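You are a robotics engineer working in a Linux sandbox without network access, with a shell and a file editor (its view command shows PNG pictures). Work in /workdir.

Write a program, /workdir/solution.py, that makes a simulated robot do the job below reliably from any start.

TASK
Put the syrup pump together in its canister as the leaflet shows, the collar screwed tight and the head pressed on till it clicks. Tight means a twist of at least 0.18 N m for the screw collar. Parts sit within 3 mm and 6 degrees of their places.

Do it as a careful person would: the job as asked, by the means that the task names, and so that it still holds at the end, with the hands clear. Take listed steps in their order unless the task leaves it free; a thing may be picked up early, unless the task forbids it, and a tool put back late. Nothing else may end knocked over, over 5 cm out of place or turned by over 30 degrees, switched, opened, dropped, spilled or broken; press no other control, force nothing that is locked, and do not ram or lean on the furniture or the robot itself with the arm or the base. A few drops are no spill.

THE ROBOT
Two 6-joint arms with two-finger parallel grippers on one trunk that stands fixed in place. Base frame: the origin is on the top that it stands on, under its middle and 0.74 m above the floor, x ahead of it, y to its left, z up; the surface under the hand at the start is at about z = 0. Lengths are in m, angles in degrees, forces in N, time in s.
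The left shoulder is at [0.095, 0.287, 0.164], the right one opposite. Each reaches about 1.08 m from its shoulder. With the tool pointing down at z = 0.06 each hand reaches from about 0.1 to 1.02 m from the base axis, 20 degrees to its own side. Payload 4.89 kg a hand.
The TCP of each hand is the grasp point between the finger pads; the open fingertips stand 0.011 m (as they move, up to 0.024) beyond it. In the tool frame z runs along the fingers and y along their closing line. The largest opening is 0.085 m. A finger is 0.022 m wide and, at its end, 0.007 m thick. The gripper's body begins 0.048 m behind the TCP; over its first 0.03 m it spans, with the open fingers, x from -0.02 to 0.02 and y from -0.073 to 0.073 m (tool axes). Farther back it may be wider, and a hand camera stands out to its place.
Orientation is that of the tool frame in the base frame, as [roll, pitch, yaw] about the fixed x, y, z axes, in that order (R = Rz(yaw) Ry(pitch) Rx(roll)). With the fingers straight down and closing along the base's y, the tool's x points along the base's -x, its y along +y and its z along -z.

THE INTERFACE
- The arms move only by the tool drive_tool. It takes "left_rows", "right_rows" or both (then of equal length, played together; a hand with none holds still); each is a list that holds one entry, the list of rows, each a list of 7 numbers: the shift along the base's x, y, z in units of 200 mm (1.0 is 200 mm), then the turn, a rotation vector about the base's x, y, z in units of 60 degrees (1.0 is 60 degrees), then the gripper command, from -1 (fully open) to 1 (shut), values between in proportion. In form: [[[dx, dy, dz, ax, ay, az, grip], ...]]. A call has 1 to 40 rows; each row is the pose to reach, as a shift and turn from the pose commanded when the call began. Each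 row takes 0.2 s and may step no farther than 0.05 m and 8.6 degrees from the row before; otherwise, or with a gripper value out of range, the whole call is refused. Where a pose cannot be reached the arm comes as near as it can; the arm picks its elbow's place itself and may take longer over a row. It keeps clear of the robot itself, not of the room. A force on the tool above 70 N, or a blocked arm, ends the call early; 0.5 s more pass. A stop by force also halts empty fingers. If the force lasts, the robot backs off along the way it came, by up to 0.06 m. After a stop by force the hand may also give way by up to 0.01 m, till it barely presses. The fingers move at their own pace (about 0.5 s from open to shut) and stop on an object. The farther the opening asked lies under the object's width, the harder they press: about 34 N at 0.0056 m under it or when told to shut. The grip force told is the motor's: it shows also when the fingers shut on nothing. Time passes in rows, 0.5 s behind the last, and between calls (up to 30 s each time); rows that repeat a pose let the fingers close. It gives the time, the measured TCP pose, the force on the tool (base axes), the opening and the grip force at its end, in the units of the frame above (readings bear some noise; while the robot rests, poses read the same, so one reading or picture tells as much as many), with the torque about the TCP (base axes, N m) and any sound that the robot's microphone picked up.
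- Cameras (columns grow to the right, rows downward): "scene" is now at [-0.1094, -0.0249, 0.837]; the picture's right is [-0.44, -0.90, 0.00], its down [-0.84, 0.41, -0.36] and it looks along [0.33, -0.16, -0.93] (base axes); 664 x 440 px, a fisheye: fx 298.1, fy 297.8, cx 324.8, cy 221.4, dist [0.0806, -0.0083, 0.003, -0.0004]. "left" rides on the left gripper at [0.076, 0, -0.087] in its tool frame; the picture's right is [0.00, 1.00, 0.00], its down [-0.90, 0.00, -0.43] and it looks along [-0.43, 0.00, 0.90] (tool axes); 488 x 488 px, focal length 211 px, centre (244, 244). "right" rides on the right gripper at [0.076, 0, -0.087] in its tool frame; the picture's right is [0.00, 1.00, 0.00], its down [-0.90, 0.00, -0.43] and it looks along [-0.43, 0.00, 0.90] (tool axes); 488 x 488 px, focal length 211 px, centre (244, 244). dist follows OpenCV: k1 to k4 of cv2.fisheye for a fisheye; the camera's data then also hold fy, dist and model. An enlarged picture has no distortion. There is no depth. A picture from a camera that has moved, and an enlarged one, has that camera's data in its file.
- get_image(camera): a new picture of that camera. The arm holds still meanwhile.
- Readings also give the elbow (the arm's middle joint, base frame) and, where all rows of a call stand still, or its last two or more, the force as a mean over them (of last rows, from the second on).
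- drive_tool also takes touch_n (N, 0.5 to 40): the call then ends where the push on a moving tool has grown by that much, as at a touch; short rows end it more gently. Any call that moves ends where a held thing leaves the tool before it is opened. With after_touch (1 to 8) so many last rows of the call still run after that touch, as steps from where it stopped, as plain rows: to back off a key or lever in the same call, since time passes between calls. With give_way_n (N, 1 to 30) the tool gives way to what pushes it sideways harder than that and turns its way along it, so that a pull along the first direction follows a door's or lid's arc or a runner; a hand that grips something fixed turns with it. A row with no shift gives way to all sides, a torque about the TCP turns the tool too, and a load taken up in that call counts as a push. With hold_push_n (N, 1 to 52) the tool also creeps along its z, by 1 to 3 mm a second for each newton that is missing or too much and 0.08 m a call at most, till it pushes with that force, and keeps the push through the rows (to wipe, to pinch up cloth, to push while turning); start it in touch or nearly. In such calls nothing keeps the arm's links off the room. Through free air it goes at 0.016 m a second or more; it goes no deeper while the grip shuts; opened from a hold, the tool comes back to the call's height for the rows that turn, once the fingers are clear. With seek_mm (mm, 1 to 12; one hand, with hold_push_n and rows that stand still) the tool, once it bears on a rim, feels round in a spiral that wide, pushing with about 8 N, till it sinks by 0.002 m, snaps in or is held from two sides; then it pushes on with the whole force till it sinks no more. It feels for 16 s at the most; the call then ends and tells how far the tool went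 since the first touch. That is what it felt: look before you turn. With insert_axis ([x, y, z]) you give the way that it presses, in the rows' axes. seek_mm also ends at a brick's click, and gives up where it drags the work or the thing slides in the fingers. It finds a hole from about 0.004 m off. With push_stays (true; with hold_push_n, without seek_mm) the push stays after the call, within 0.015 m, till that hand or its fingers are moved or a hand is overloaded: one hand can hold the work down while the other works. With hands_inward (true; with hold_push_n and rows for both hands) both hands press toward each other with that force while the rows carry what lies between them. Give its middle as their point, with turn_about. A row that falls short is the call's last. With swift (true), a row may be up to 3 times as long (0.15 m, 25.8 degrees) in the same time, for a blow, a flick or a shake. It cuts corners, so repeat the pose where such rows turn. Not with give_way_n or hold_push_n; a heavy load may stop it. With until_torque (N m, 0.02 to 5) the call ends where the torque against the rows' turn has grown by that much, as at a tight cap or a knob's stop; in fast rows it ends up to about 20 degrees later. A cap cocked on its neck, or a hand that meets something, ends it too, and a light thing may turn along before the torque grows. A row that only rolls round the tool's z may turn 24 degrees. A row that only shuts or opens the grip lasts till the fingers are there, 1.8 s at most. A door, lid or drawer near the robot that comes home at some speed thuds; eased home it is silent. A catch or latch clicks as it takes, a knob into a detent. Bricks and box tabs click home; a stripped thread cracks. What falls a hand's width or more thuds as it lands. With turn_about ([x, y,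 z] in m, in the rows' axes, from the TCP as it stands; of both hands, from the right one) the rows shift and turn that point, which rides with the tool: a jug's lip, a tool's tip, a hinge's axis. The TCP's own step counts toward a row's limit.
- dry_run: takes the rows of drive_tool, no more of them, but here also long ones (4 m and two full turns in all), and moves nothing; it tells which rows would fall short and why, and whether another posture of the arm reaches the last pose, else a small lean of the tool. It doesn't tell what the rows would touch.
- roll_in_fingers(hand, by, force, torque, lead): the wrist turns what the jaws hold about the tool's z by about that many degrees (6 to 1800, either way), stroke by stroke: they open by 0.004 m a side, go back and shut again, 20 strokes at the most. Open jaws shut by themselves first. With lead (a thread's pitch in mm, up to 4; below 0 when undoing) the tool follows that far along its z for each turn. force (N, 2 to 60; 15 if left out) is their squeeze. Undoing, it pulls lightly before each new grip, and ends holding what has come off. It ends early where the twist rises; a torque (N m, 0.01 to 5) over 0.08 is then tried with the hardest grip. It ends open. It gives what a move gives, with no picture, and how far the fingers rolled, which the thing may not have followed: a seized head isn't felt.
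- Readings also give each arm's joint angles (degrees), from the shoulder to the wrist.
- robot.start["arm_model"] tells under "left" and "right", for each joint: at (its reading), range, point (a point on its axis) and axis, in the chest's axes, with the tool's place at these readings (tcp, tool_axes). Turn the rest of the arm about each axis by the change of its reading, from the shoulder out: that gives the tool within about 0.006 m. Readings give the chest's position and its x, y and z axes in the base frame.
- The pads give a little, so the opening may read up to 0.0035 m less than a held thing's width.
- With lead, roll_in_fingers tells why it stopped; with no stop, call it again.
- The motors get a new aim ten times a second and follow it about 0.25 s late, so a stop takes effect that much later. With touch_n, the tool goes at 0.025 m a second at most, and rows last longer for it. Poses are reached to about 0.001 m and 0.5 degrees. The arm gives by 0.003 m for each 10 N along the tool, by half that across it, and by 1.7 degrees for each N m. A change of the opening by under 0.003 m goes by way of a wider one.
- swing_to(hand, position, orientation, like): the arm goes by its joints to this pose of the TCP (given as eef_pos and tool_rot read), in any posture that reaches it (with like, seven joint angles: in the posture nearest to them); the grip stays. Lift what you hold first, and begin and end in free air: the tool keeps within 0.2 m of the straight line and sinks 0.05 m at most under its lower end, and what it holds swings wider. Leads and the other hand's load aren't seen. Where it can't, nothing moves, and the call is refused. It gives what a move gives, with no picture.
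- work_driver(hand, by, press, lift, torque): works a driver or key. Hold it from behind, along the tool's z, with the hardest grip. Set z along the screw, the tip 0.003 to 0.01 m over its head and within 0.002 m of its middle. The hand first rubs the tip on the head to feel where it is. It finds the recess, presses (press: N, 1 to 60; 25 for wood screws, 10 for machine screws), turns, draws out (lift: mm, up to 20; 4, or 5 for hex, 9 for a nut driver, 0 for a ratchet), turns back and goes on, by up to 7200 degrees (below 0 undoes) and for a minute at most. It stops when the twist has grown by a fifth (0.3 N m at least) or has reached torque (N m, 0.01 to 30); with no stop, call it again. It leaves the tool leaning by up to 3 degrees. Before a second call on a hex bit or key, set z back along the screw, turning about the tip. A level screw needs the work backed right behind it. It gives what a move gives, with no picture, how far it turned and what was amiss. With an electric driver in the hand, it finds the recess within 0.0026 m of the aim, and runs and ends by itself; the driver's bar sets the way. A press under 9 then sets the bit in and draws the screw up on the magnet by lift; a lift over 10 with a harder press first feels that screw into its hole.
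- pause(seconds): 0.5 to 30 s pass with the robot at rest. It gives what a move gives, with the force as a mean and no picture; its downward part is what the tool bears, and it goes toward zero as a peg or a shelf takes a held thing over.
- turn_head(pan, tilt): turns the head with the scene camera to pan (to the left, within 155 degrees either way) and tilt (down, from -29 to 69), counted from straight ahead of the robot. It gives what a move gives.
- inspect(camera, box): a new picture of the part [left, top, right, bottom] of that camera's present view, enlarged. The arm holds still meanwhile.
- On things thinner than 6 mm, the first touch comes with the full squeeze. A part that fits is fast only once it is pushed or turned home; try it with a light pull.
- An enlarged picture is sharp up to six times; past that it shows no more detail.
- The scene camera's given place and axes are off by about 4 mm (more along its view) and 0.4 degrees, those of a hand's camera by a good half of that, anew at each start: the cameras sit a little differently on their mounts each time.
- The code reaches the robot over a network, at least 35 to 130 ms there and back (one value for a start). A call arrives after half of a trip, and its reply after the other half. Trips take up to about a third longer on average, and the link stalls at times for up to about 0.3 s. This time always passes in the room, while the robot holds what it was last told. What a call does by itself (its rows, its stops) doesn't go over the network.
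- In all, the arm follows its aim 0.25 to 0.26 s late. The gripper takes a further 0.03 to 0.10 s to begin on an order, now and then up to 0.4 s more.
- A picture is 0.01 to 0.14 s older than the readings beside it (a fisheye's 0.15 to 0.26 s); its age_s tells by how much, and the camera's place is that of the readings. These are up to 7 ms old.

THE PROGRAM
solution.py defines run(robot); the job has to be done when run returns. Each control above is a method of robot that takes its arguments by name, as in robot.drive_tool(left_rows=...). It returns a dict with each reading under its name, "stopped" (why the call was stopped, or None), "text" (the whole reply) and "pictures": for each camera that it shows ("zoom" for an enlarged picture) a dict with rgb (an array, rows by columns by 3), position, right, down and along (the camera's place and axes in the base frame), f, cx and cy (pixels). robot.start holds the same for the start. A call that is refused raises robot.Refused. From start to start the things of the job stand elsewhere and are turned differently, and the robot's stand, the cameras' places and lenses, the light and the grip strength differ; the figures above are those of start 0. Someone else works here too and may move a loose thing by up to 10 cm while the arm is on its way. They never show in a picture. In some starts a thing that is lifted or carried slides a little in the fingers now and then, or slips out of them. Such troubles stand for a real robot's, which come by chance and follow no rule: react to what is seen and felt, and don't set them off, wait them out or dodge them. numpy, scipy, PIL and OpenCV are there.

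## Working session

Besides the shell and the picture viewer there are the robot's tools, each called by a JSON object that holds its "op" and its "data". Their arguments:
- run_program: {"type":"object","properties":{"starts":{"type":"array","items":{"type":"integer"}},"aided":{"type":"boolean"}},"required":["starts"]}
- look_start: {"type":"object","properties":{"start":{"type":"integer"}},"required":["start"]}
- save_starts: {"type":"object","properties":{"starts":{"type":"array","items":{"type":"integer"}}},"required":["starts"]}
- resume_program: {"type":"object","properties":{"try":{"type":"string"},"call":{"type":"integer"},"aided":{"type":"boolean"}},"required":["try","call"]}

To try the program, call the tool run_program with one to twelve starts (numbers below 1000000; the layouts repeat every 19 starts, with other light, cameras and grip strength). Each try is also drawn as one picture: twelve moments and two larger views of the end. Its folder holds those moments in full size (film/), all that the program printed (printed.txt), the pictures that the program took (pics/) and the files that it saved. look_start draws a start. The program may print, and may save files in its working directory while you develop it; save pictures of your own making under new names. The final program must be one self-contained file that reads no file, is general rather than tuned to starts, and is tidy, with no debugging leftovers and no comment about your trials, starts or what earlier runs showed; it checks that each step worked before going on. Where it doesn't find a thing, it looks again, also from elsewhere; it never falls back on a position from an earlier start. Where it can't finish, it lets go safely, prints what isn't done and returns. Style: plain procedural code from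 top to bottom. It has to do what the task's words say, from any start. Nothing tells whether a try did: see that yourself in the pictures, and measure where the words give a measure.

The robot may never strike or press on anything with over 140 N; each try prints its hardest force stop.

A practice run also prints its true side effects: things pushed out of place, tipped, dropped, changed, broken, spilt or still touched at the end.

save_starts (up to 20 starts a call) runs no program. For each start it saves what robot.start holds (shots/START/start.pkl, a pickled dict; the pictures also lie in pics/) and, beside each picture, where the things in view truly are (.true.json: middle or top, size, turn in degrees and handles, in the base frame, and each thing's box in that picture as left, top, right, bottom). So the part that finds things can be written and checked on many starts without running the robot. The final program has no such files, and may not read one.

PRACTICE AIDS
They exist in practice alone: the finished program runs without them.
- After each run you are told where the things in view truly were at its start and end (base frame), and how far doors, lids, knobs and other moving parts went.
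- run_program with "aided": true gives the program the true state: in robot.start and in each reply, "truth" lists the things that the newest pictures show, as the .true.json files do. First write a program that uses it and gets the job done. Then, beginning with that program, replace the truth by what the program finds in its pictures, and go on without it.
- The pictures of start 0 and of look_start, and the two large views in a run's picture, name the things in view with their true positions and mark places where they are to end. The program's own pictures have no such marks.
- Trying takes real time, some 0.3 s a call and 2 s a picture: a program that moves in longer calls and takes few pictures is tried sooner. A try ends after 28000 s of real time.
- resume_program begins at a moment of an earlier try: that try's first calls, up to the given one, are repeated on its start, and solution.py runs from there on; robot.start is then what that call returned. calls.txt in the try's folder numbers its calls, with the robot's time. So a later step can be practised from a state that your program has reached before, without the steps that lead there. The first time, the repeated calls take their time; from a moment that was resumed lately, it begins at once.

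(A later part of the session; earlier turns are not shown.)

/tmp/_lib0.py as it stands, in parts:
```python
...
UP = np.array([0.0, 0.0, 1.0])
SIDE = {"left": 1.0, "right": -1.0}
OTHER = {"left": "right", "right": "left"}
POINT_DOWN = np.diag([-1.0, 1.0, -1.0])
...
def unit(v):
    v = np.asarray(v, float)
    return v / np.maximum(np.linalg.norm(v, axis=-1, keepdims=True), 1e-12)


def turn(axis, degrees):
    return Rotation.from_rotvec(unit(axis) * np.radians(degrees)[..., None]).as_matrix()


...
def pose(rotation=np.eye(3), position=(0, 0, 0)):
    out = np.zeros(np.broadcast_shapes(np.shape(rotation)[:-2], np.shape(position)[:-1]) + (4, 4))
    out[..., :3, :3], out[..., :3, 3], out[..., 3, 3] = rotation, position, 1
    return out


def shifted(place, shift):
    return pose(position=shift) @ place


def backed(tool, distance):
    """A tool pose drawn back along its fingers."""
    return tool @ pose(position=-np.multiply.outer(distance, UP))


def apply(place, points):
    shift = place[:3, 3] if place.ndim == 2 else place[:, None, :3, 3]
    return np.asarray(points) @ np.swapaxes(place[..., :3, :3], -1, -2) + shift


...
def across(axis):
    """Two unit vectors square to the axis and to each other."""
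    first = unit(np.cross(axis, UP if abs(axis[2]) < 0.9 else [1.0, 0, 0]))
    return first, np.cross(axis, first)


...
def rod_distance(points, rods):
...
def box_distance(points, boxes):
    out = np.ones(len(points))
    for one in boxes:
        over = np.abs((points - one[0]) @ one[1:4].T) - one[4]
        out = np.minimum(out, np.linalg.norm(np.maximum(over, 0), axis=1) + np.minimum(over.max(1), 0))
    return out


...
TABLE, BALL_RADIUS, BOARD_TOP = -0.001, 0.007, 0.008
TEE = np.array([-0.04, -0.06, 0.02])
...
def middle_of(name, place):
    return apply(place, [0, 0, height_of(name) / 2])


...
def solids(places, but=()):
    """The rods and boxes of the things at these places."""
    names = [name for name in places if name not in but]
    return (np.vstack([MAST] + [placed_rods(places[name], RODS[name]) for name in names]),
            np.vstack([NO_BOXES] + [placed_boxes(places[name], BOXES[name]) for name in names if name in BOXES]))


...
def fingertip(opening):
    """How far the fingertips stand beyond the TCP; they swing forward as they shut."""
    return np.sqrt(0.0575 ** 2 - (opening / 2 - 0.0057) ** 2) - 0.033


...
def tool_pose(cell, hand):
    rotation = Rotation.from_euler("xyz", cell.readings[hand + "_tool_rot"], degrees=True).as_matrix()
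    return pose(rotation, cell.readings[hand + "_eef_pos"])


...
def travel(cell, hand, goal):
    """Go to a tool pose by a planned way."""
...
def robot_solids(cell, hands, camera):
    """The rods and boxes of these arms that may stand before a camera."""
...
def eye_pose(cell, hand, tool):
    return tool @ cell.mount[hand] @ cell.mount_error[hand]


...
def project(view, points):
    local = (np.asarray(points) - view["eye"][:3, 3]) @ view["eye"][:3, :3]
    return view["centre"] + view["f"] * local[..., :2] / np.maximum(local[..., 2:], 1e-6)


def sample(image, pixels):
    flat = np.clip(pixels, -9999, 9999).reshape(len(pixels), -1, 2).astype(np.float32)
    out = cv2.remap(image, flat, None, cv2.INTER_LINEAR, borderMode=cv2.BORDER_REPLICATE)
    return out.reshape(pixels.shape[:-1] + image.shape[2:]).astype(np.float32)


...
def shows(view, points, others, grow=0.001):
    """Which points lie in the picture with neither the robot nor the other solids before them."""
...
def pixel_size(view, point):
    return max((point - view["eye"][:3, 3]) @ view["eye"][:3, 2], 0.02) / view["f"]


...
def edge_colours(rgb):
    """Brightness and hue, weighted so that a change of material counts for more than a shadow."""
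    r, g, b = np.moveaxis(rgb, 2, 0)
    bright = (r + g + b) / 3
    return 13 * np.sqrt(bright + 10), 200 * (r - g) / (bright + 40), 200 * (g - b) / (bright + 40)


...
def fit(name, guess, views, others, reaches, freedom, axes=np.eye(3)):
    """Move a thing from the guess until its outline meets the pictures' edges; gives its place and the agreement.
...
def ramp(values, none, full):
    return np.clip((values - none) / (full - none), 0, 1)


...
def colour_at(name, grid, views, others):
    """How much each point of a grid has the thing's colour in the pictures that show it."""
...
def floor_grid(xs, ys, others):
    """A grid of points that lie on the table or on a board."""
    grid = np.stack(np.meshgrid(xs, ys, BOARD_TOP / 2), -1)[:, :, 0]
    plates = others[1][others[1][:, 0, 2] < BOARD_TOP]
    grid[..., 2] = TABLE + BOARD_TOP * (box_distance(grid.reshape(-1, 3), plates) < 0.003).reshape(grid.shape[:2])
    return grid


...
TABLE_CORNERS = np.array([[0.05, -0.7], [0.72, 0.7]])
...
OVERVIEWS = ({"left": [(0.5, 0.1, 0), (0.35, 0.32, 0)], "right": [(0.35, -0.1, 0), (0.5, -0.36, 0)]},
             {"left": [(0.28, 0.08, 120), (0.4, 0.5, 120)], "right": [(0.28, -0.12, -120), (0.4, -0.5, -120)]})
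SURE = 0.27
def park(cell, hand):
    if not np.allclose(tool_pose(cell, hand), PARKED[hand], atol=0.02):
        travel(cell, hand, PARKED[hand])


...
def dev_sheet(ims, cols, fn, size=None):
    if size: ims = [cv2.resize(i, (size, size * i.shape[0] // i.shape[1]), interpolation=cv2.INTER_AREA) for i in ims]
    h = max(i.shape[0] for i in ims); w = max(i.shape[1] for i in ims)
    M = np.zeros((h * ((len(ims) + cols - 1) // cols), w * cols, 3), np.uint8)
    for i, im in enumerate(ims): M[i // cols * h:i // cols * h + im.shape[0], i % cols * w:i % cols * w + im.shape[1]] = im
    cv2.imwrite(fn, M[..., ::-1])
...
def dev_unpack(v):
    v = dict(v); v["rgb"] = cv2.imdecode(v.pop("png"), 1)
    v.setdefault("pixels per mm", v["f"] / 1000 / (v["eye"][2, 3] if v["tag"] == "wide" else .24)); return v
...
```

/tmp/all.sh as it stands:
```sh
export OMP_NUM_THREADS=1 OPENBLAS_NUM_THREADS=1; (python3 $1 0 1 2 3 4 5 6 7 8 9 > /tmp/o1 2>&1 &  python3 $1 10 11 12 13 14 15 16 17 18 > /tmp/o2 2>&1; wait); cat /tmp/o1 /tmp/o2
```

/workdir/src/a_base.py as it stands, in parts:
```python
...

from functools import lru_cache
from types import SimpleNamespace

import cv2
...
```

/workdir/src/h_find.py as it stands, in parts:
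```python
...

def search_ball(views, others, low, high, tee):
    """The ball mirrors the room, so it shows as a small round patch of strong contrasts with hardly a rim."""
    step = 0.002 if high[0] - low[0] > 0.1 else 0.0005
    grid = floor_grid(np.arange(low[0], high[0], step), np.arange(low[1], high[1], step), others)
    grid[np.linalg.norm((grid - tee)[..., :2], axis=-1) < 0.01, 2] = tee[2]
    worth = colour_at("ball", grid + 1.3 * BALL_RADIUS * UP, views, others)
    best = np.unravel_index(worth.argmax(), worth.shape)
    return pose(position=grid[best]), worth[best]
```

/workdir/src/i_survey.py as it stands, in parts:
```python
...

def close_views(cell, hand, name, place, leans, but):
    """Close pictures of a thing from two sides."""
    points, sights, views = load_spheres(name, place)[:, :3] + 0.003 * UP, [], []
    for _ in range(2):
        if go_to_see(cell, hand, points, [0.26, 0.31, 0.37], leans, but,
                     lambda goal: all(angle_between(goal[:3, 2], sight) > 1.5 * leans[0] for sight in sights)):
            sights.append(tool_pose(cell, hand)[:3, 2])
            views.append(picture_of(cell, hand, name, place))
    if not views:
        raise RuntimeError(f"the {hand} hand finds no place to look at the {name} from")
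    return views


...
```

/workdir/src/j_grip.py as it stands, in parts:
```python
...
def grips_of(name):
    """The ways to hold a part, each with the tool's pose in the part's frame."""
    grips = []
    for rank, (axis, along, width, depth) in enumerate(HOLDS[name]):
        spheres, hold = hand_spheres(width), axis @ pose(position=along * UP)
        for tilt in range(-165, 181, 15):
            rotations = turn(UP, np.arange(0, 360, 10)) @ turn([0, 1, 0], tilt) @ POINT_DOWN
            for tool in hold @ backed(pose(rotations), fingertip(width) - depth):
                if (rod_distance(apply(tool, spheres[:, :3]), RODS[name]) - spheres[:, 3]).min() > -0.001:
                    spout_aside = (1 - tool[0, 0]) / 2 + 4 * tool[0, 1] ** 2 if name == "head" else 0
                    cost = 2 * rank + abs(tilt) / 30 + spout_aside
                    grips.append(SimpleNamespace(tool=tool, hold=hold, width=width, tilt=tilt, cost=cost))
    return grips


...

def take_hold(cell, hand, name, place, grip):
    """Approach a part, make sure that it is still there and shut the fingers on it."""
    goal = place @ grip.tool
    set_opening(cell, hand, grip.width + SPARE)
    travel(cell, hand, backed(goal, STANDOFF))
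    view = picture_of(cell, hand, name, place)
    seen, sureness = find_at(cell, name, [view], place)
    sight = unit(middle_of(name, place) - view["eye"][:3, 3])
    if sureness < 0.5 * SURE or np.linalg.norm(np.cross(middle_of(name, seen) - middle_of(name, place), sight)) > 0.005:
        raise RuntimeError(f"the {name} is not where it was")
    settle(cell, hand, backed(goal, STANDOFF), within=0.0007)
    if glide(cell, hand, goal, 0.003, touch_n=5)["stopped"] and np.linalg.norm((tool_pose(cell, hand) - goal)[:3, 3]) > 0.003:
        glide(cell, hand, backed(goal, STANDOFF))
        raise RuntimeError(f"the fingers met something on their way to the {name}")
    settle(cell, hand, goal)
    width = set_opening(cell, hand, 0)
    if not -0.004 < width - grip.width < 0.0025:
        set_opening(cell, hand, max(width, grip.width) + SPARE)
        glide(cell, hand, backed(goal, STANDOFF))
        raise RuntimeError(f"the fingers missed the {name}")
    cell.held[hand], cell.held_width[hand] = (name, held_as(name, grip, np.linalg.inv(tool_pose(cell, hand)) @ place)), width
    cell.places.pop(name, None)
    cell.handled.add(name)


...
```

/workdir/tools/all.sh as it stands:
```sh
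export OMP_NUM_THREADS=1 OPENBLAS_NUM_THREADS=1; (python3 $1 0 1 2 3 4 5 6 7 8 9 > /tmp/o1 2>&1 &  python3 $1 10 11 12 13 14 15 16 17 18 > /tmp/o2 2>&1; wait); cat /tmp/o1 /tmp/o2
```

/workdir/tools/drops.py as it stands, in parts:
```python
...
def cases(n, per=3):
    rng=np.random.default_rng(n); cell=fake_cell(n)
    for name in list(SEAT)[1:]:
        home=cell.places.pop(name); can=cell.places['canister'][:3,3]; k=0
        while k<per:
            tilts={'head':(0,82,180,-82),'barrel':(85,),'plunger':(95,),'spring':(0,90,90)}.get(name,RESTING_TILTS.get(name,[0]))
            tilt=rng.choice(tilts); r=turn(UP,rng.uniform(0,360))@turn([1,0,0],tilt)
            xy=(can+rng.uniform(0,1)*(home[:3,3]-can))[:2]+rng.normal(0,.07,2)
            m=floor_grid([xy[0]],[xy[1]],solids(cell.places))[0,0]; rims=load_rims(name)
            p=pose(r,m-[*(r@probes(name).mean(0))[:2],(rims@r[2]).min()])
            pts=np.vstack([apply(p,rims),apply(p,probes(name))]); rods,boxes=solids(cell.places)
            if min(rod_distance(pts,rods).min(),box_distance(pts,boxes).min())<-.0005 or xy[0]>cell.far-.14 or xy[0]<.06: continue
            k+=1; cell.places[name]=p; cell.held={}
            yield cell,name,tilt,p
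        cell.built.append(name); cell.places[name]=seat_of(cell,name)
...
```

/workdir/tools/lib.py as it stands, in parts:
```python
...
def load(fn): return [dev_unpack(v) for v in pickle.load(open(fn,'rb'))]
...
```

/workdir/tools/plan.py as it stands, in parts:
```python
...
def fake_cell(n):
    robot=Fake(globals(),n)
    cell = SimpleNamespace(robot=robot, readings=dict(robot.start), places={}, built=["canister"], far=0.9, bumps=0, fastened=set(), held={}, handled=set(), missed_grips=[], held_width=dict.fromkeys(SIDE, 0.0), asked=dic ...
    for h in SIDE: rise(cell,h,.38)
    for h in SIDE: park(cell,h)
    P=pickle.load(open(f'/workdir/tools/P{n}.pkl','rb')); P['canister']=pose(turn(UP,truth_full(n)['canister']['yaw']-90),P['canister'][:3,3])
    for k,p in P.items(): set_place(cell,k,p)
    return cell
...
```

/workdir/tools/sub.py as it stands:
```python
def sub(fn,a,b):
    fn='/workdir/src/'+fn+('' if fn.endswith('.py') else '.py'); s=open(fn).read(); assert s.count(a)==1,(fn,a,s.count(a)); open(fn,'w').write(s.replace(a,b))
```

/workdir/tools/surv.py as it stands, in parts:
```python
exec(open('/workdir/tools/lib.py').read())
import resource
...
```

View /tmp/show.png

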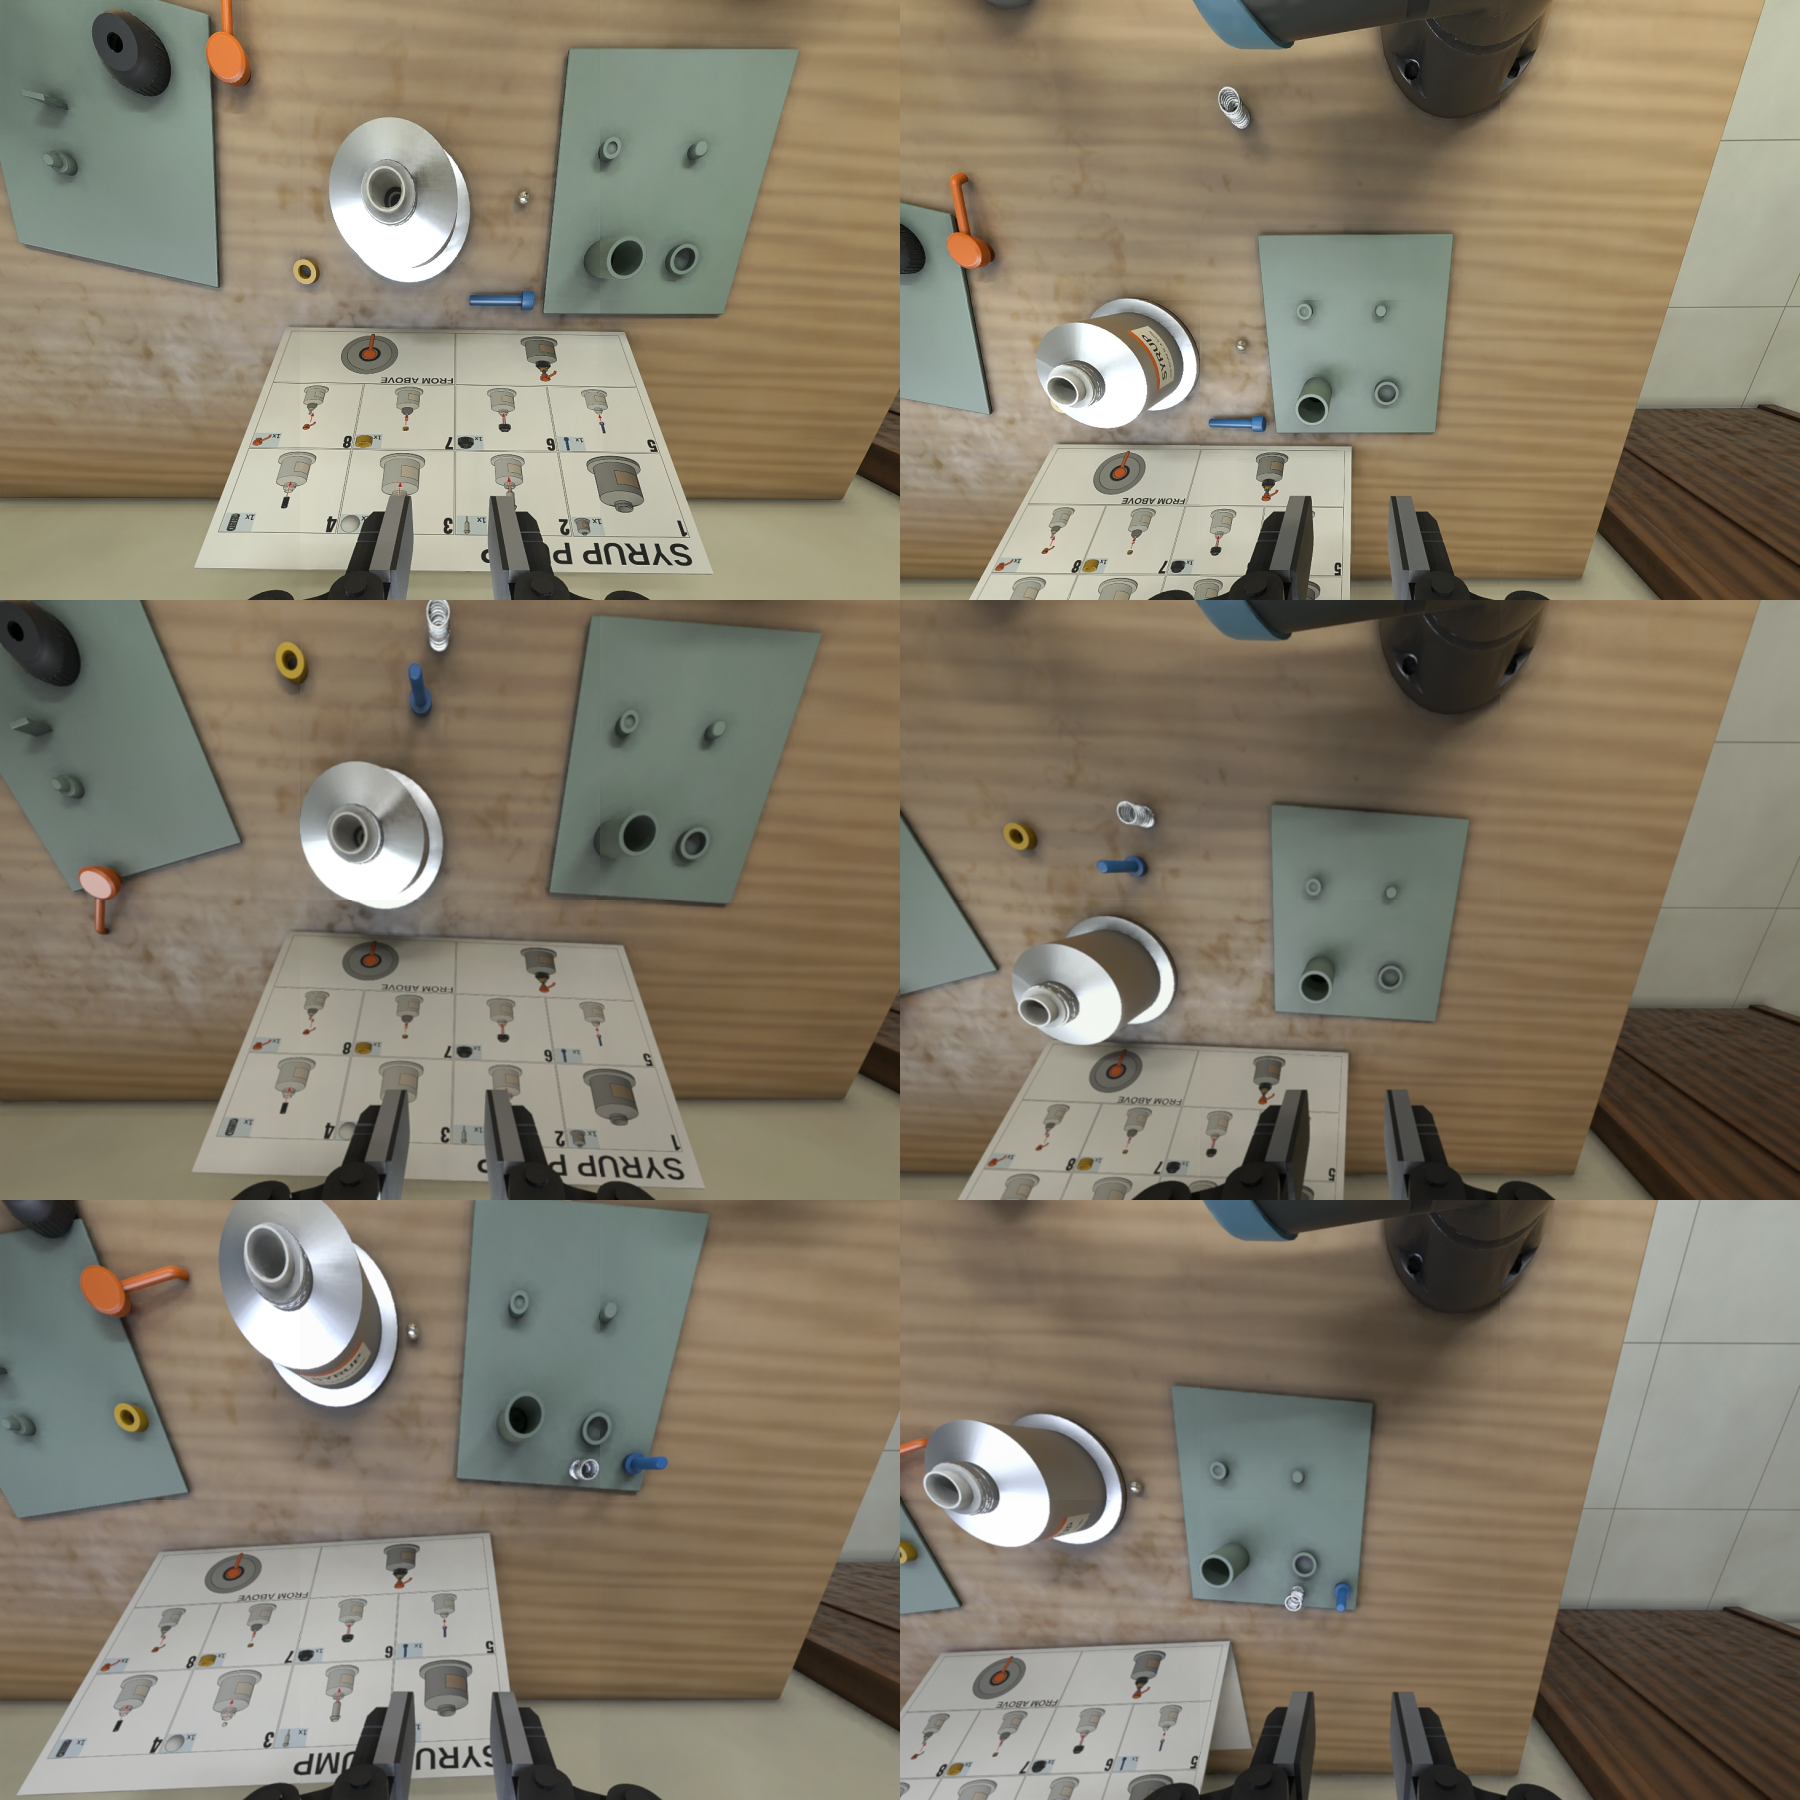

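```bash
cd /workdir; cat > /tmp/v.py <<'E'
exec(open('/workdir/tools/lib.py').read())
ims=[]
for s in (19,22,26,31,37):
    V=pickle.load(open(f'runs/025_start{s}/views.pkl','rb')); V=[p for p in V if 150<p['n']<225 and len(p['built'])==2 and not p['held'] and p['tag'].split('/')[0] in('survey','close_views','take_hold')]
    c=[p['truth']['ball']['centre'] for p in V if p['truth']['ball']['centre'][2]<.01][0]; k=0
    for p in V:
        v=dev_unpack(p)
        if shows(v,np.array([c]),solids(p['places'],['ball']))[0] and (k<3 or not p['tag'].startswith('survey')):
            k+=1; u=project(v,np.array(c)); r=.02/pixel_size(v,np.array(c)); g=np.linspace(-r,r,200)
            im=sample(v['rgb'],np.stack(np.meshgrid(g,g),-1)+u).astype(np.uint8); cv2.putText(im,f"{s} {p['n']} {p['tag'][:6]}",(3,14),0,.5,(255,255,0),1); ims.append(im)
dev_sheet(ims,7,'/tmp/show.png')
E
python3 /tmp/v.py
```

```text
(no output)
```

View /tmp/show.png

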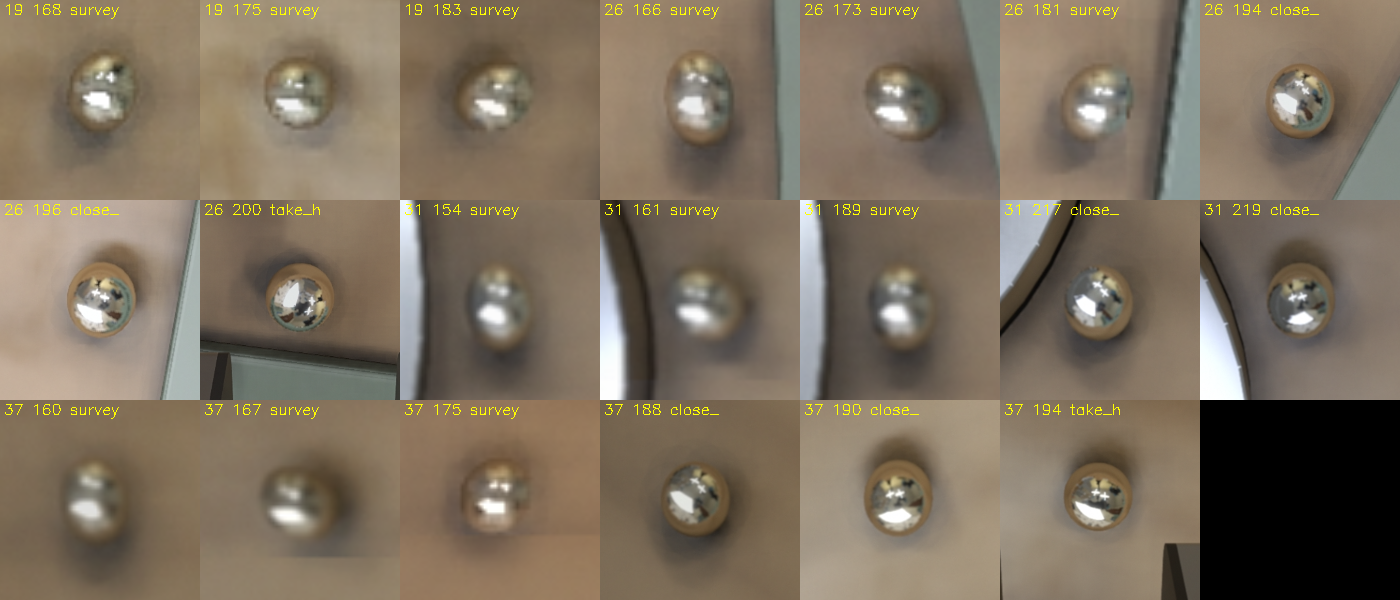

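```bash
cd /workdir; cat > /tmp/bset.py <<'E'
exec(open('/workdir/tools/lib.py').read())
S=[]
for fn in sorted(glob.glob('/workdir/runs/02[1-9]_*/views.pkl')):
    V=pickle.load(open(fn,'rb')); r=fn.split('/')[3]
    W=[p for p in V if p['tag'].startswith('survey') and p['n']>45]
    groups=[]
    for p in W:
        if groups and p['n']-groups[-1][-1]['n']<12 and len(groups[-1])<4: groups[-1].append(p)
        else: groups.append([p])
    G=[('wide',g) for g in groups[:4]]
    C=[p for p in V if len(p['built'])==2 and not p['held'] and p['tag'].startswith('close_views/locate')]
    G+=[('close',list(g)) for g in zip(C[::2],C[1::2])]+[('near',[p]) for p in V if len(p['built'])==2 and p['tag'].startswith('take_hold')]
    for kind,g in G:
        later=[p for p in V if p['n']>g[-1]['n'] and 'tube board' in p['places']]
        if not later: continue
        places=later[0]['places'] if kind=='wide' else g[0]['places']
        t=next((p['truth']['ball']['centre'] for p in [g[-1]]+later if 'ball' in p['truth']),None)
        if len(g[0]['built'])>2: t=None
        S.append((r,kind,g,places,t))
pickle.dump(S,open('/workdir/tools/balls.pkl','wb')); print(len(S))
E
python3 /tmp/bset.py; ls -la tools/balls.pkl; cat > /tmp/b1.py <<'E'
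exec(open('/workdir/tools/lib.py').read())
S=pickle.load(open('/workdir/tools/balls.pkl','rb'))[int(int(sys.argv[1])>5)::2]
def cands(views, others, low, high, tee):
    step = 0.002 if high[0] - low[0] > 0.1 else 0.001
    grid = floor_grid(np.arange(low[0], high[0], step), np.arange(low[1], high[1], step), others)
    on_tee=np.linalg.norm((grid - tee)[..., :2], axis=-1) < 0.01
    grid[on_tee, 2] = tee[2]
    worth = colour_at("ball", grid + 1.3 * BALL_RADIUS * UP, views, others)
    loose=(worth>0)&~on_tee
    worth[loose]*=rod_distance(grid[loose]+BALL_RADIUS*UP,others[0])>0.005
    out=[]
    while len(out)<8 and worth.max()>0.05:
        best = np.unravel_index(worth.argmax(), worth.shape)
        p,ag=fit("ball",pose(position=grid[best]),views,others,[0.004,0.003,0.002,0.001,0.001],[0.003,0.003,0.0001,.01,.01,.01])
        out.append((grid[best].copy(),worth[best],p[:3,3],ag))
        worth[np.linalg.norm((grid - grid[best])[..., :2], axis=-1) < 0.012] = 0
    return out
for r,kind,g,places,t in S:
    views=[dev_unpack(p) for p in g]; others=solids(places,['ball']); tee=apply(places['tube board'],TEE)
    box_=TABLE_CORNERS if kind=='wide' else places['ball'][:2,3]+np.array([[-1],[1]])*(.045 if kind=='close' else .008)
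    C=cands(views,others,*box_,tee)
    T=[c for c in C if t and np.linalg.norm(c[0][:2]-t[:2])<.008]; F=[c for c in C if not any(c is x for x in T)]
    s=f"{kind:5s} {'none' if not t else 'tee' if t[2]>.02 else 'table'} {r} {g[0]['n']} "
    for c in T[:1]: s+=f"TRUE {c[1]:.2f} {c[3]:.2f} err {(c[0]-t)[:2]*1000} fit {(c[2]-t)[:2]*1000}"
    print(s,' false',' '.join(f"{c[1]:.2f}/{c[3]:.2f}" for c in sorted(F,key=lambda c:-c[1]*c[3])[:2]))
E
time bash tools/all.sh /tmp/b1.py | sort > /tmp/b1.txt; grep -v " tee" /tmp/b1.txt; grep " tee" /tmp/b1.txt | awk 'NR%3==0'
```

```text
89
-rw-r--r-- 1 agent agent 283162718 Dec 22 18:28 tools/balls.pkl
close table 025_start26 194 TRUE 0.41 0.66 err [-1. -3.] fit [ 0.2 -0. ]  false 0.11/0.15
close table 025_start31 217 TRUE 0.26 0.21 err [6. 1.] fit [6.4 1.9]  false 
close table 025_start31 257   false 0.28/0.11 0.27/0.10
close table 025_start31 311 TRUE 0.26 0.22 err [6. 1.] fit [5.6 2.5]  false 
close table 025_start31 351 TRUE 0.26 0.21 err [6. 1.] fit [5.6 1.7]  false 
close table 025_start37 188 TRUE 0.37 0.24 err [ 1. -3.] fit [ 2.7 -2.1]  false 
near  table 025_start26 200 TRUE 0.32 0.26 err [-1. -5.] fit [-0.8 -4.1]  false 
near  table 025_start31 263   false 0.31/0.12 0.18/0.14
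near  table 025_start37 194 TRUE 0.32 0.24 err [ 1.5 -2.5] fit [ 0.7 -2. ]  false 
wide  none 021_start2 228   false 0.30/0.16 0.32/0.14
wide  none 021_start5 394   false 0.30/0.11 0.30/0.11
wide  none 021_start5 433   false 0.30/0.10 0.31/0.08
wide  none 021_start5 472   false 0.31/0.11 0.31/0.09
wide  none 021_start6 187   false 0.29/0.20 0.30/0.19
wide  none 023_start5 397   false 0.33/0.10 0.27/0.09
wide  none 024_start10 335   false 0.35/0.12 0.33/0.09
wide  none 024_start18 265   false 0.32/0.20 0.34/0.18
wide  none 024_start18 296   false 0.29/0.16 0.26/0.15
wide  none 024_start18 485   false 0.29/0.16 0.29/0.15
wide  none 024_start9 291   false 0.31/0.13 0.29/0.13
wide  none 025_start26 311   false 0.29/0.18 0.33/0.13
wide  none 025_start37 291   false 0.31/0.15 0.30/0.14
wide  none 025_start37 451   false 0.28/0.16 0.30/0.14
wide  table 025_start19 168 TRUE 0.33 0.29 err [-4. -2.] fit [-3.  -0.9]  false 0.29/0.12 0.28/0.11
wide  table 025_start19 203 TRUE 0.35 0.27 err [2. 0.] fit [2.5 1. ]  false 0.29/0.15 0.27/0.11
wide  table 025_start19 238 TRUE 0.36 0.21 err [2. 0.] fit [ 1.9 -0.1]  false 0.27/0.15 0.26/0.14
wide  table 025_start22 161   false 0.32/0.11 0.32/0.09
wide  table 025_start22 196   false 0.33/0.10 0.27/0.10
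wide  table 025_start22 231   false 0.28/0.10 0.34/0.08
wide  table 025_start26 166 TRUE 0.42 0.27 err [-3. -2.] fit [-3.  -0.7]  false 0.30/0.15 0.29/0.16
wide  table 025_start31 154 TRUE 0.32 0.22 err [-1. -1.] fit [-1.1 -1.5]  false 0.31/0.16 0.32/0.14
wide  table 025_start31 189 TRUE 0.33 0.24 err [-3.  1.] fit [-2.1  0.3]  false 0.30/0.16 0.30/0.15
wide  table 025_start31 229 TRUE 0.33 0.24 err [-3.  1.] fit [-2.2  0.7]  false 0.31/0.17 0.32/0.16
wide  table 025_start37 160 TRUE 0.39 0.26 err [-2. -2.] fit [-1.4 -0.8]  false 0.28/0.15 0.29/0.14
close tee 021_start5 135 TRUE 0.51 0.31 err [-1.  0.] fit [-0.7 -1.1]  false 
close tee 021_start8 135 TRUE 0.52 0.36 err [ 0. -1.] fit [-0.2  0.4]  false 
close tee 024_start14 136 TRUE 0.52 0.31 err [ 0. -1.] fit [ 0.3 -2. ]  false 
close tee 024_start18 138 TRUE 0.52 0.25 err [-1.  0.] fit [-2.5  0.3]  false 
close tee 025_start22 136 TRUE 0.52 0.25 err [-1. -1.] fit [-2.3 -0.5]  false 
close tee 025_start37 129 TRUE 0.57 0.39 err [-1. -1.] fit [-0.7 -0.5]  false 
near  tee 021_start5 141 TRUE 0.35 0.38 err [ 0. -2.] fit [-0.2 -1.6]  false 
near  tee 021_start8 142 TRUE 0.43 0.33 err [ 1. -1.] fit [ 1.7 -1.2]  false 
near  tee 024_start14 142 TRUE 0.39 0.41 err [ 0.5 -1. ] fit [ 0.4 -0.6]  false 
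near  tee 024_start18 145 TRUE 0.45 0.31 err [-0.5 -0.5] fit [-0.4 -0.9]  false 
near  tee 025_start22 142 TRUE 0.43 0.31 err [-0.5  0. ] fit [0.3 1.6]  false 
near  tee 025_start37 135 TRUE 0.40 0.42 err [ 0. -1.] fit [-0.2  0.1]  false 
wide  tee 021_start4 64 TRUE 0.46 0.24 err [-2.  0.] fit [-1.3 -0.2]  false 0.29/0.20 0.30/0.18
wide  tee 021_start7 65 TRUE 0.47 0.37 err [0. 1.] fit [-0.1  1.1]  false 0.31/0.16 0.31/0.16
wide  tee 024_start13 65 TRUE 0.56 0.38 err [ 0. -3.] fit [ 1. -2.]  false 0.32/0.20 0.32/0.19
wide  tee 024_start17 62 TRUE 0.53 0.33 err [ 0. -1.] fit [ 0.6 -0.4]  false 0.31/0.13 0.32/0.12
wide  tee 025_start19 64 TRUE 0.48 0.32 err [0. 0.] fit [-1.   0.4]  false 0.30/0.11 0.27/0.09
wide  tee 025_start31 64 TRUE 0.54 0.39 err [1. 0.] fit [0.7 0.4]  false 0.32/0.15 0.32/0.15
real	0m43.416s
user	1m21.060s
sys	0m3.484s
```

```bash
cd /workdir; cat > /tmp/b2.py <<'E'
exec(open('/workdir/tools/lib.py').read())
S=pickle.load(open('/workdir/tools/balls.pkl','rb'))[int(int(sys.argv[1])>5)::2]
def roundness(view, middles):
    u, v = across(unit(middles.mean(0) - view["eye"][:3, 3]))
    angles = np.radians(np.arange(0, 360, 10))[:, None]
    blur=max(0.0007,1.6*pixel_size(view,middles.mean(0)))
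    radii = np.array([0.001,0.0025,0.004, BALL_RADIUS-blur, BALL_RADIUS+blur, BALL_RADIUS+3*blur])
    points = middles[:, None, None] + radii[:, None, None] * (np.cos(angles) * u + np.sin(angles) * v)
    rgb = sample(view["rgb"], project(view, points))
    c = np.stack(edge_colours(rgb.reshape(len(middles),-1,3)),-1).reshape(rgb.shape)
    n=lambda x:np.linalg.norm(x,axis=-1)
    rim = (ramp(n(c[:,3]-c[:,4]),1,8)*ramp(n(c[:,4]-c[:,5]),20,6)).mean(1)
    bg=np.median(c[:,4],axis=1)[:,None]
    even=ramp(n(c[:,4]-bg),40,15).mean(1)
    inside=ramp(n(c[:,:3]-np.roll(c[:,:3],6,2)),4,25).mean((1,2))
    return np.stack([rim,even,inside],1)
def cands(views, others, low, high, tee):
    step = 0.002
    grid = floor_grid(np.arange(low[0], high[0], step), np.arange(low[1], high[1], step), others)
    on_tee=np.linalg.norm((grid - tee)[..., :2], axis=-1) < 0.01
    grid[on_tee, 2] = tee[2]
    worth = colour_at("ball", grid + 1.3 * BALL_RADIUS * UP, views, others)
    loose=(worth>0)&~on_tee
    worth[loose]*=rod_distance(grid[loose]+BALL_RADIUS*UP,others[0])>0.003
    out=[]; g=np.arange(-.007,.0071,.0005); near=np.stack(np.meshgrid(g,g,BALL_RADIUS),-1).reshape(-1,3)
    while len(out)<25 and worth.max()>0.1:
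        best = np.unravel_index(worth.argmax(), worth.shape); M=grid[best]+near
        R=[roundness(v,M) for v in views if shows(v,M.mean(0)[None],others)[0]]
        if R:
            R=np.array(R); sc=(R[...,0]*R[...,1]**2*R[...,2]).sum(0)/(len(R)+.3); k=sc.argmax()
            out.append((M[k],worth[best],sc[k],R[:,k].mean(0)*100,len(out)))
        worth[np.linalg.norm((grid - grid[best])[..., :2], axis=-1) < 0.012] = 0
    return out
for r,kind,g,places,t in S:
    views=[dev_unpack(p) for p in g]; others=solids(places,['ball']); tee=apply(places['tube board'],TEE)
    box_=TABLE_CORNERS if kind=='wide' else places['ball'][:2,3]+np.array([[-1],[1]])*(.045 if kind=='close' else .008)
    C=sorted(cands(views,others,*box_,tee),key=lambda c:-c[2])
    T=[c for c in C if t and np.linalg.norm(c[0][:2]-t[:2])<.008]; F=[c for c in C if not any(c is x for x in T)]
    s=f"{kind:5s} {'none' if not t else 'tee' if t[2]>.02 else 'table'} {r} {g[0]['n']} "
    for c in T[:1]: s+=f"TRUE #{c[4]} {c[2]:.2f} {c[3].round()} err {(c[0]-t)[:2]*1000}"
    print(s,' false',' '.join(f"{c[2]:.2f} {c[3].round()}" for c in F[:1]))
E
time bash tools/all.sh /tmp/b2.py | sort > /tmp/b1.txt; grep -v " tee" /tmp/b1.txt; grep " tee" /tmp/b1.txt | awk 'NR%3==0'
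```

```text
close table 025_start26 194 TRUE #0 0.37 [78. 82. 81.] err [0.5 0.5]  false 
close table 025_start31 217 TRUE #0 0.48 [80. 88. 87.] err [1. 0.]  false 0.04 [29. 62. 39.]
close table 025_start31 257   false 0.10 [45. 70. 53.]
close table 025_start31 311 TRUE #0 0.48 [83. 91. 81.] err [0. 0.]  false 
close table 025_start31 351 TRUE #0 0.49 [81. 89. 85.] err [1. 0.]  false 0.04 [34. 66. 33.]
close table 025_start37 188 TRUE #0 0.39 [81. 84. 75.] err [ 0.5 -1. ]  false 
near  table 025_start26 200 TRUE #0 0.40 [70. 96. 81.] err [-0.5  0.5]  false 
near  table 025_start31 263   false 0.17 [57. 79. 62.]
near  table 025_start37 194 TRUE #0 0.33 [78. 82. 82.] err [-1.  -0.5]  false 
wide  none 021_start2 228   false 0.21 [58. 95. 43.]
wide  none 021_start5 394   false 0.22 [63. 89. 46.]
wide  none 021_start5 433   false 0.18 [60. 90. 39.]
wide  none 021_start5 472   false 0.19 [57. 91. 43.]
wide  none 021_start6 187   false 0.17 [51. 92. 43.]
wide  none 023_start5 397   false 0.18 [62. 89. 40.]
wide  none 024_start10 335   false 0.16 [59. 88. 37.]
wide  none 024_start18 265   false 0.15 [56. 87. 36.]
wide  none 024_start18 296   false 0.19 [61. 88. 54.]
wide  none 024_start18 485   false 0.16 [53. 94. 37.]
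wide  none 024_start9 291   false 0.16 [57. 94. 35.]
wide  none 025_start26 311   false 0.18 [54. 93. 43.]
wide  none 025_start37 291   false 0.16 [55. 94. 36.]
wide  none 025_start37 451   false 0.16 [56. 90. 38.]
wide  table 025_start19 168 TRUE #0 0.47 [81. 97. 67.] err [-1.5 -0.5]  false 0.19 [56. 92. 44.]
wide  table 025_start19 203 TRUE #0 0.46 [79. 97. 67.] err [-1.5 -0.5]  false 0.18 [59. 85. 43.]
wide  table 025_start19 238 TRUE #0 0.48 [80. 97. 69.] err [-1.  -0.5]  false 0.17 [57. 85. 42.]
wide  table 025_start22 161   false 0.18 [62. 89. 39.]
wide  table 025_start22 196   false 0.17 [61. 90. 37.]
wide  table 025_start22 231   false 0.16 [61. 89. 36.]
wide  table 025_start26 166 TRUE #0 0.43 [82. 88. 70.] err [-0.5  0. ]  false 0.19 [56. 90. 44.]
wide  table 025_start31 154 TRUE #1 0.46 [78. 98. 70.] err [0. 0.]  false 0.18 [58. 90. 41.]
wide  table 025_start31 189 TRUE #0 0.46 [80. 97. 71.] err [0.  0.5]  false 0.21 [63. 92. 42.]
wide  table 025_start31 229 TRUE #1 0.46 [81. 97. 70.] err [ 0.5 -0.5]  false 0.22 [67. 91. 43.]
wide  table 025_start37 160 TRUE #0 0.44 [78. 93. 70.] err [ 0.  -1.5]  false 0.19 [65. 90. 39.]
close tee 021_start5 135 TRUE #0 0.42 [74. 93. 73.] err [ 0.  -0.5]  false 
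close tee 021_start8 135 TRUE #0 0.55 [82. 97. 81.] err [0. 0.]  false 
close tee 024_start14 136 TRUE #0 0.45 [72. 97. 77.] err [ 1.  -0.5]  false 
close tee 024_start18 138 TRUE #0 0.42 [72. 92. 79.] err [0.5 1. ]  false 
close tee 025_start22 136 TRUE #0 0.50 [78. 95. 81.] err [0.  0.5]  false 
close tee 025_start37 129 TRUE #0 0.48 [79. 95. 77.] err [ 0.  -0.5]  false 
near  tee 021_start5 141 TRUE #0 0.54 [ 80. 100.  89.] err [-0.5  1. ]  false 
near  tee 021_start8 142 TRUE #0 0.49 [74. 98. 90.] err [-0.5 -0.5]  false 
near  tee 024_start14 142 TRUE #0 0.43 [72. 94. 89.] err [-0.5 -1. ]  false 
near  tee 024_start18 145 TRUE #0 0.43 [80. 98. 74.] err [ 0. -1.]  false 
near  tee 025_start22 142 TRUE #0 0.38 [80. 95. 69.] err [ 0.5 -1. ]  false 
near  tee 025_start37 135 TRUE #0 0.28 [72. 78. 84.] err [-1.  -0.5]  false 
wide  tee 021_start4 64 TRUE #0 0.47 [85. 97. 64.] err [-1.   0.5]  false 0.17 [56. 94. 37.]
wide  tee 021_start7 65 TRUE #0 0.45 [80. 94. 70.] err [0.  0.5]  false 0.18 [56. 87. 44.]
wide  tee 024_start13 65 TRUE #0 0.47 [80. 96. 70.] err [ 0.5 -1.5]  false 0.16 [60. 89. 37.]
wide  tee 024_start17 62 TRUE #0 0.42 [72. 95. 71.] err [ 0.  -0.5]  false 0.17 [53. 94. 39.]
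wide  tee 025_start19 64 TRUE #0 0.42 [75. 94. 71.] err [-2.  1.]  false 0.17 [51. 95. 38.]
wide  tee 025_start31 64 TRUE #0 0.53 [92. 98. 66.] err [0. 0.]  false 0.20 [60. 92. 43.]
real	0m57.652s
user	1m49.376s
sys	0m3.757s
```

```bash
cd /workdir; python3 - <<'E'
exec(open('tools/sub.py').read())
s=open('src/h_find.py').read()
s=s[:s.index('def search_ball')]+'''def ball_likeness(view, middles):
    """How much the picture shows a ball at each place: a rim, an even ground round it and a patchy mirror image in it."""
    u, v = across(unit(middles.mean(0) - view["eye"][:3, 3]))
    angles, blur = np.radians(np.arange(0, 360, 10))[:, None], max(0.0007, 1.6 * pixel_size(view, middles.mean(0)))
    radii = np.array([0.001, 0.0025, 0.004, BALL_RADIUS - blur, BALL_RADIUS + blur, BALL_RADIUS + 3 * blur])
    circles = np.vstack(radii[:, None, None] * (np.cos(angles) * u + np.sin(angles) * v))
    colours = np.dstack(edge_colours(sample(view["rgb"], project(view, middles[:, None] + circles))))
    *image, inside, outside, beyond = np.split(colours, len(radii), axis=1)
    rim = ramp(np.linalg.norm(inside - outside, axis=-1), 1, 8) * ramp(np.linalg.norm(outside - beyond, axis=-1), 20, 6)
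    even = ramp(np.linalg.norm(outside - np.median(outside, axis=1, keepdims=True), axis=-1), 40, 15)
    patchy = ramp(np.linalg.norm(image - np.roll(image, 6, axis=2), axis=-1), 4, 25)
    return rim.mean(1) * even.mean(1) ** 2 * patchy.mean((0, 2))


def search_ball(views, others, low, high, tee):
    """The best place for the ball between two corners of the table, and how sure that is."""
    grid = floor_grid(np.arange(low[0], high[0], 0.002), np.arange(low[1], high[1], 0.002), others)
    grid[np.linalg.norm((grid - tee)[..., :2], axis=-1) < 0.01, 2] = tee[2]
    worth = colour_at("ball", grid + 1.3 * BALL_RADIUS * UP, views, others)
    worth[worth > 0] *= rod_distance(grid[worth > 0] + BALL_RADIUS * UP, others[0]) > 0.003
    steps, found = np.linspace(-BALL_RADIUS, BALL_RADIUS, 29), [(None, 0.0)]
    while len(found) < 20 and worth.max() > 0.1:
        spot = grid[np.unravel_index(worth.argmax(), worth.shape)]
        worth[np.linalg.norm((grid - spot)[..., :2], axis=-1) < 0.012] = 0
        feet = spot + np.stack(np.meshgrid(steps, steps, 0), -1).reshape(-1, 3)
        showing = [view for view in views if shows(view, spot[None] + BALL_RADIUS * UP, others)[0]]
        if showing:
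            sureness = sum(ball_likeness(view, feet + BALL_RADIUS * UP) for view in showing) / (len(showing) + 0.3)
            found.append((pose(position=feet[sureness.argmax()]), sureness.max()))
    return max(found, key=lambda one: one[1])
'''
open('src/h_find.py','w').write(s)
sub('j_grip','''    sight = unit(middle_of(name, place) - view["eye"][:3, 3])
    if sureness < 0.5 * SURE''','''    sight = unit(middle_of(name, place) - view["eye"][:3, 3])
    if sureness < 0.5 * SURE''')
sub('j_grip','''        for tilt in range(-165, 181, 15):
            rotations = turn(UP, np.arange(0, 360, 10)) @ turn([0, 1, 0], tilt) @ POINT_DOWN
            for tool in hold @ backed(pose(rotations), fingertip(width) - depth):
''','''        for tilt, aside in product(range(-165, 181, 15), (0, -0.006, 0.006) if width < 0.028 else (0,)):
            rotations = turn(UP, np.arange(0, 360, 10)) @ turn([0, 1, 0], tilt) @ POINT_DOWN
            for tool in hold @ pose(rotations) @ pose(position=[aside, 0, depth - fingertip(width)]):
''')
sub('j_grip',"cost = 2 * rank + abs(tilt) / 30 + spout_aside","cost = 2 * rank + abs(tilt) / 30 + 500 * abs(aside) + spout_aside")
sub('a_base',"from functools import lru_cache\n","from functools import lru_cache\nfrom itertools import product\n")
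s=open('tools/drops.py').read()
s=s.replace('''            k+=1; cell.places[name]=p''','''            if name=='ball' or tilt%180 and name!='head':
                d=turn(UP,rng.uniform(0,360))[:,0] if name=='ball' else unit(np.cross(r[:,2],UP))*rng.choice([-1,1])
                for _ in range(int(rng.uniform(0,60))):
                    q=pts+.001*d
                    if min(rod_distance(q,rods).min(),box_distance(q,boxes).min())<-.0003: break
                    pts=q; p=shifted(p,.001*d)
                if floor_grid(*middle_of(name,p)[:2,None],solids(cell.places))[0,0,2]!=m[2]: continue
            k+=1; cell.places[name]=p''')
open('tools/drops.py','w').write(s)
E
cat > /tmp/cov.py <<'E'
import sys; sys.path.insert(0,'/workdir/tools'); from plan import *
cell=fake_cell(3); xs=np.arange(-.1,.75,.03); ys=np.arange(-.75,.76,.03); G=np.stack(np.meshgrid(xs,ys,.007),-1).reshape(-1,3)
for spots in OVERVIEWS:
    n=np.zeros(len(G),int)
    for hand in SIDE:
        park(cell,OTHER[hand])
        for x,y,yaw in spots[hand]:
            travel(cell,hand,pose(turn(UP,yaw)@POINT_DOWN,[x,y,.42]))
            v=dict(eye=eye_pose(cell,hand,tool_pose(cell,hand)),f=211,centre=np.array([244,244.]),rgb=np.zeros((324,486,3)),robot=robot_solids(cell,SIDE,hand))
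            n+=shows(v,G,solids(cell.places))
    for x,row in zip(xs,n.reshape(len(ys),len(xs)).T): print(f'{x:5.2f}',''.join('.1234'[k] for k in row))
E
python3 /tmp/cov.py | pr -2 -t -w 130
```

```text
-0.10 ...................................................	 -0.10 .....111.........122222.....22211..........111.....
-0.07 ...................................................	 -0.07 .....1111.......1112222.....2221111111....1111.....
-0.04 ...................................................	 -0.04 .....1111....1112122222.....22221211111...111......
-0.01 ...................................................	 -0.01 1.....111...111222222221...122222221111...111.....1
 0.02 ...................................................	  0.02 1.....111.....2222222222...2222222221.....111.....1
 0.05 ...................................................	  0.05 111...111.....22222222222.22222222221.....111...111
 0.08 ..............1111111122222222211111......11111111.	  0.08 1111.1111.....12222233222222223222221.....1111.1111
 0.11 ........11...1111111112222222222222211...111111111.	  0.11 1111111122...2212223332222222333222222...1111111111
 0.14 .......11111111111111222222222222222111111111111111	  0.14 111111112222222232333332222233333232222222111111111
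 0.17 .......11111111111111222222222222222111111111111111	  0.17 111111122222222333333333222233333332222222211111111
 0.20 ......111111111111112222222222222222211111111111111	  0.20 111111122222222333333333222333333322222222211111111
 0.23 111111222222222..33344444443.3333333332222211111111	  0.23 111111222222222..33333322222.3333322222222221111111
 0.26 111112222222223333344444444433333333333222211111111	  0.26 111112222222222223333332222233333222222222221111111
 0.29 111112222222222333344444444433333333333222221111111	  0.29 111111112222222223333322222223332212222222111111111
 0.32 111122222222233333444444444443333333333322221111111	  0.32 111111111122222222333322222223332222222211111111111
 0.35 111122222222233.334444443...33333333333322222111111	  0.35 111111111112222.223332222...22322222222111111111111
 0.38 111222222222333334444432....23321332333332222111111	  0.38 111111111122222222232222....12211112222211111111111
 0.41 111222222222333334444332....2333.1.12.2332222211111	  0.41 111111112222222222232222.....212.1.11.1222111111111
 0.44 112222222223332.44444333....22333.33333333222211111	  0.44 111122222222222.22212222....12112.22222222222111111
 0.47 112222222223333344444433323334433323333333222211111	  0.47 1112222222222222222112222...21112222222222222221111
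 0.50 1222222222333334444444.....344443333333333322221111	  0.50 1122222222222222221112.....211111222222222222222111
 0.53 12222222223333344444421.............333333322221111	  0.53 2222222222222222221111..............222222222222211
 0.56 22222222233333444444321.............133333332222111	  0.56 2222222222222222211111..............122222222222221
 0.59 2222222223333344444322..............123333332222111	  0.59 2222222222222222111111..............122222222222222
 0.62 2222222233333334444322..............112333322222211	  0.62 2222222222222222111111..............112222222222222
 0.65 2222222233322334443222..............112333322112211	  0.65 222222222222222111111...............111222222222222
 0.68 2222222333223334433222..............111233322211221	  0.68 222222222222222111111...............111222222222222
 0.71 22222223332233343322221.............111223322211121	  0.71 222222222222221111111................11122222222222
 0.74 222222322223333333222211............111123322221111	  0.74 111111122222211111111.................1122222221111
```

```bash
cd /workdir; (time bash tools/all.sh tools/drops.py) > /tmp/drops.txt 2>&1; awk '{print $3,$5}' /tmp/drops.txt | sort | uniq -c; grep NO /tmp/drops.txt
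```

```text
Still running in the background as job /tmp/bash_jobs.1000/f181a8415130 (pid 23703).
```

```bash
cat /tmp/bash_jobs.1000/f181a8415130/stdout
```

```text
      4  
      5 ball NOGRIP
     52 ball direct
      1 barrel NOHANDOVER
     41 barrel direct
     15 barrel handover
      1 collar NOGRIP
     40 collar direct
     16 collar handover
     32 head direct
     25 head handover
      3 plunger NOGRIP
     48 plunger direct
      6 plunger handover
      2 ring NOGRIP
     55 ring direct
      2 spring NOGRIP
     55 spring direct
0 11 plunger 95 NOGRIP [319.1 111.9] from can 82
1 12 collar 90 NOGRIP [344.2 -11.7] from can 89
3 5 ball 0 NOGRIP [425.8  93.1] from can 76
3 7 spring 90 NOGRIP [323.6  35.5] from can 78
3 16 ring 0 NOGRIP [483.4  59.7] from can 92
4 10 plunger 95 NOGRIP [ 388.4 -149. ] from can 81
4 15 ring 90 NOGRIP [570.1 -86.2] from can 185
5 10 plunger 95 NOGRIP [467.3  82.6] from can 76
7 0 barrel 85 NOHANDOVER left tilt 45 w 0.029 [179.  386.5] from can 448
7 4 ball 0 NOGRIP [266.3 -75.6] from can 77
7 7 spring 90 NOGRIP [ 258.5 -100.5] from can 78
8 4 ball 0 NOGRIP [450.7 182.5] from can 209
16 3 ball 0 NOGRIP [ 508.8 -266.7] from can 185
18 4 ball 0 NOGRIP [310.2 -15.5] from can 76
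```

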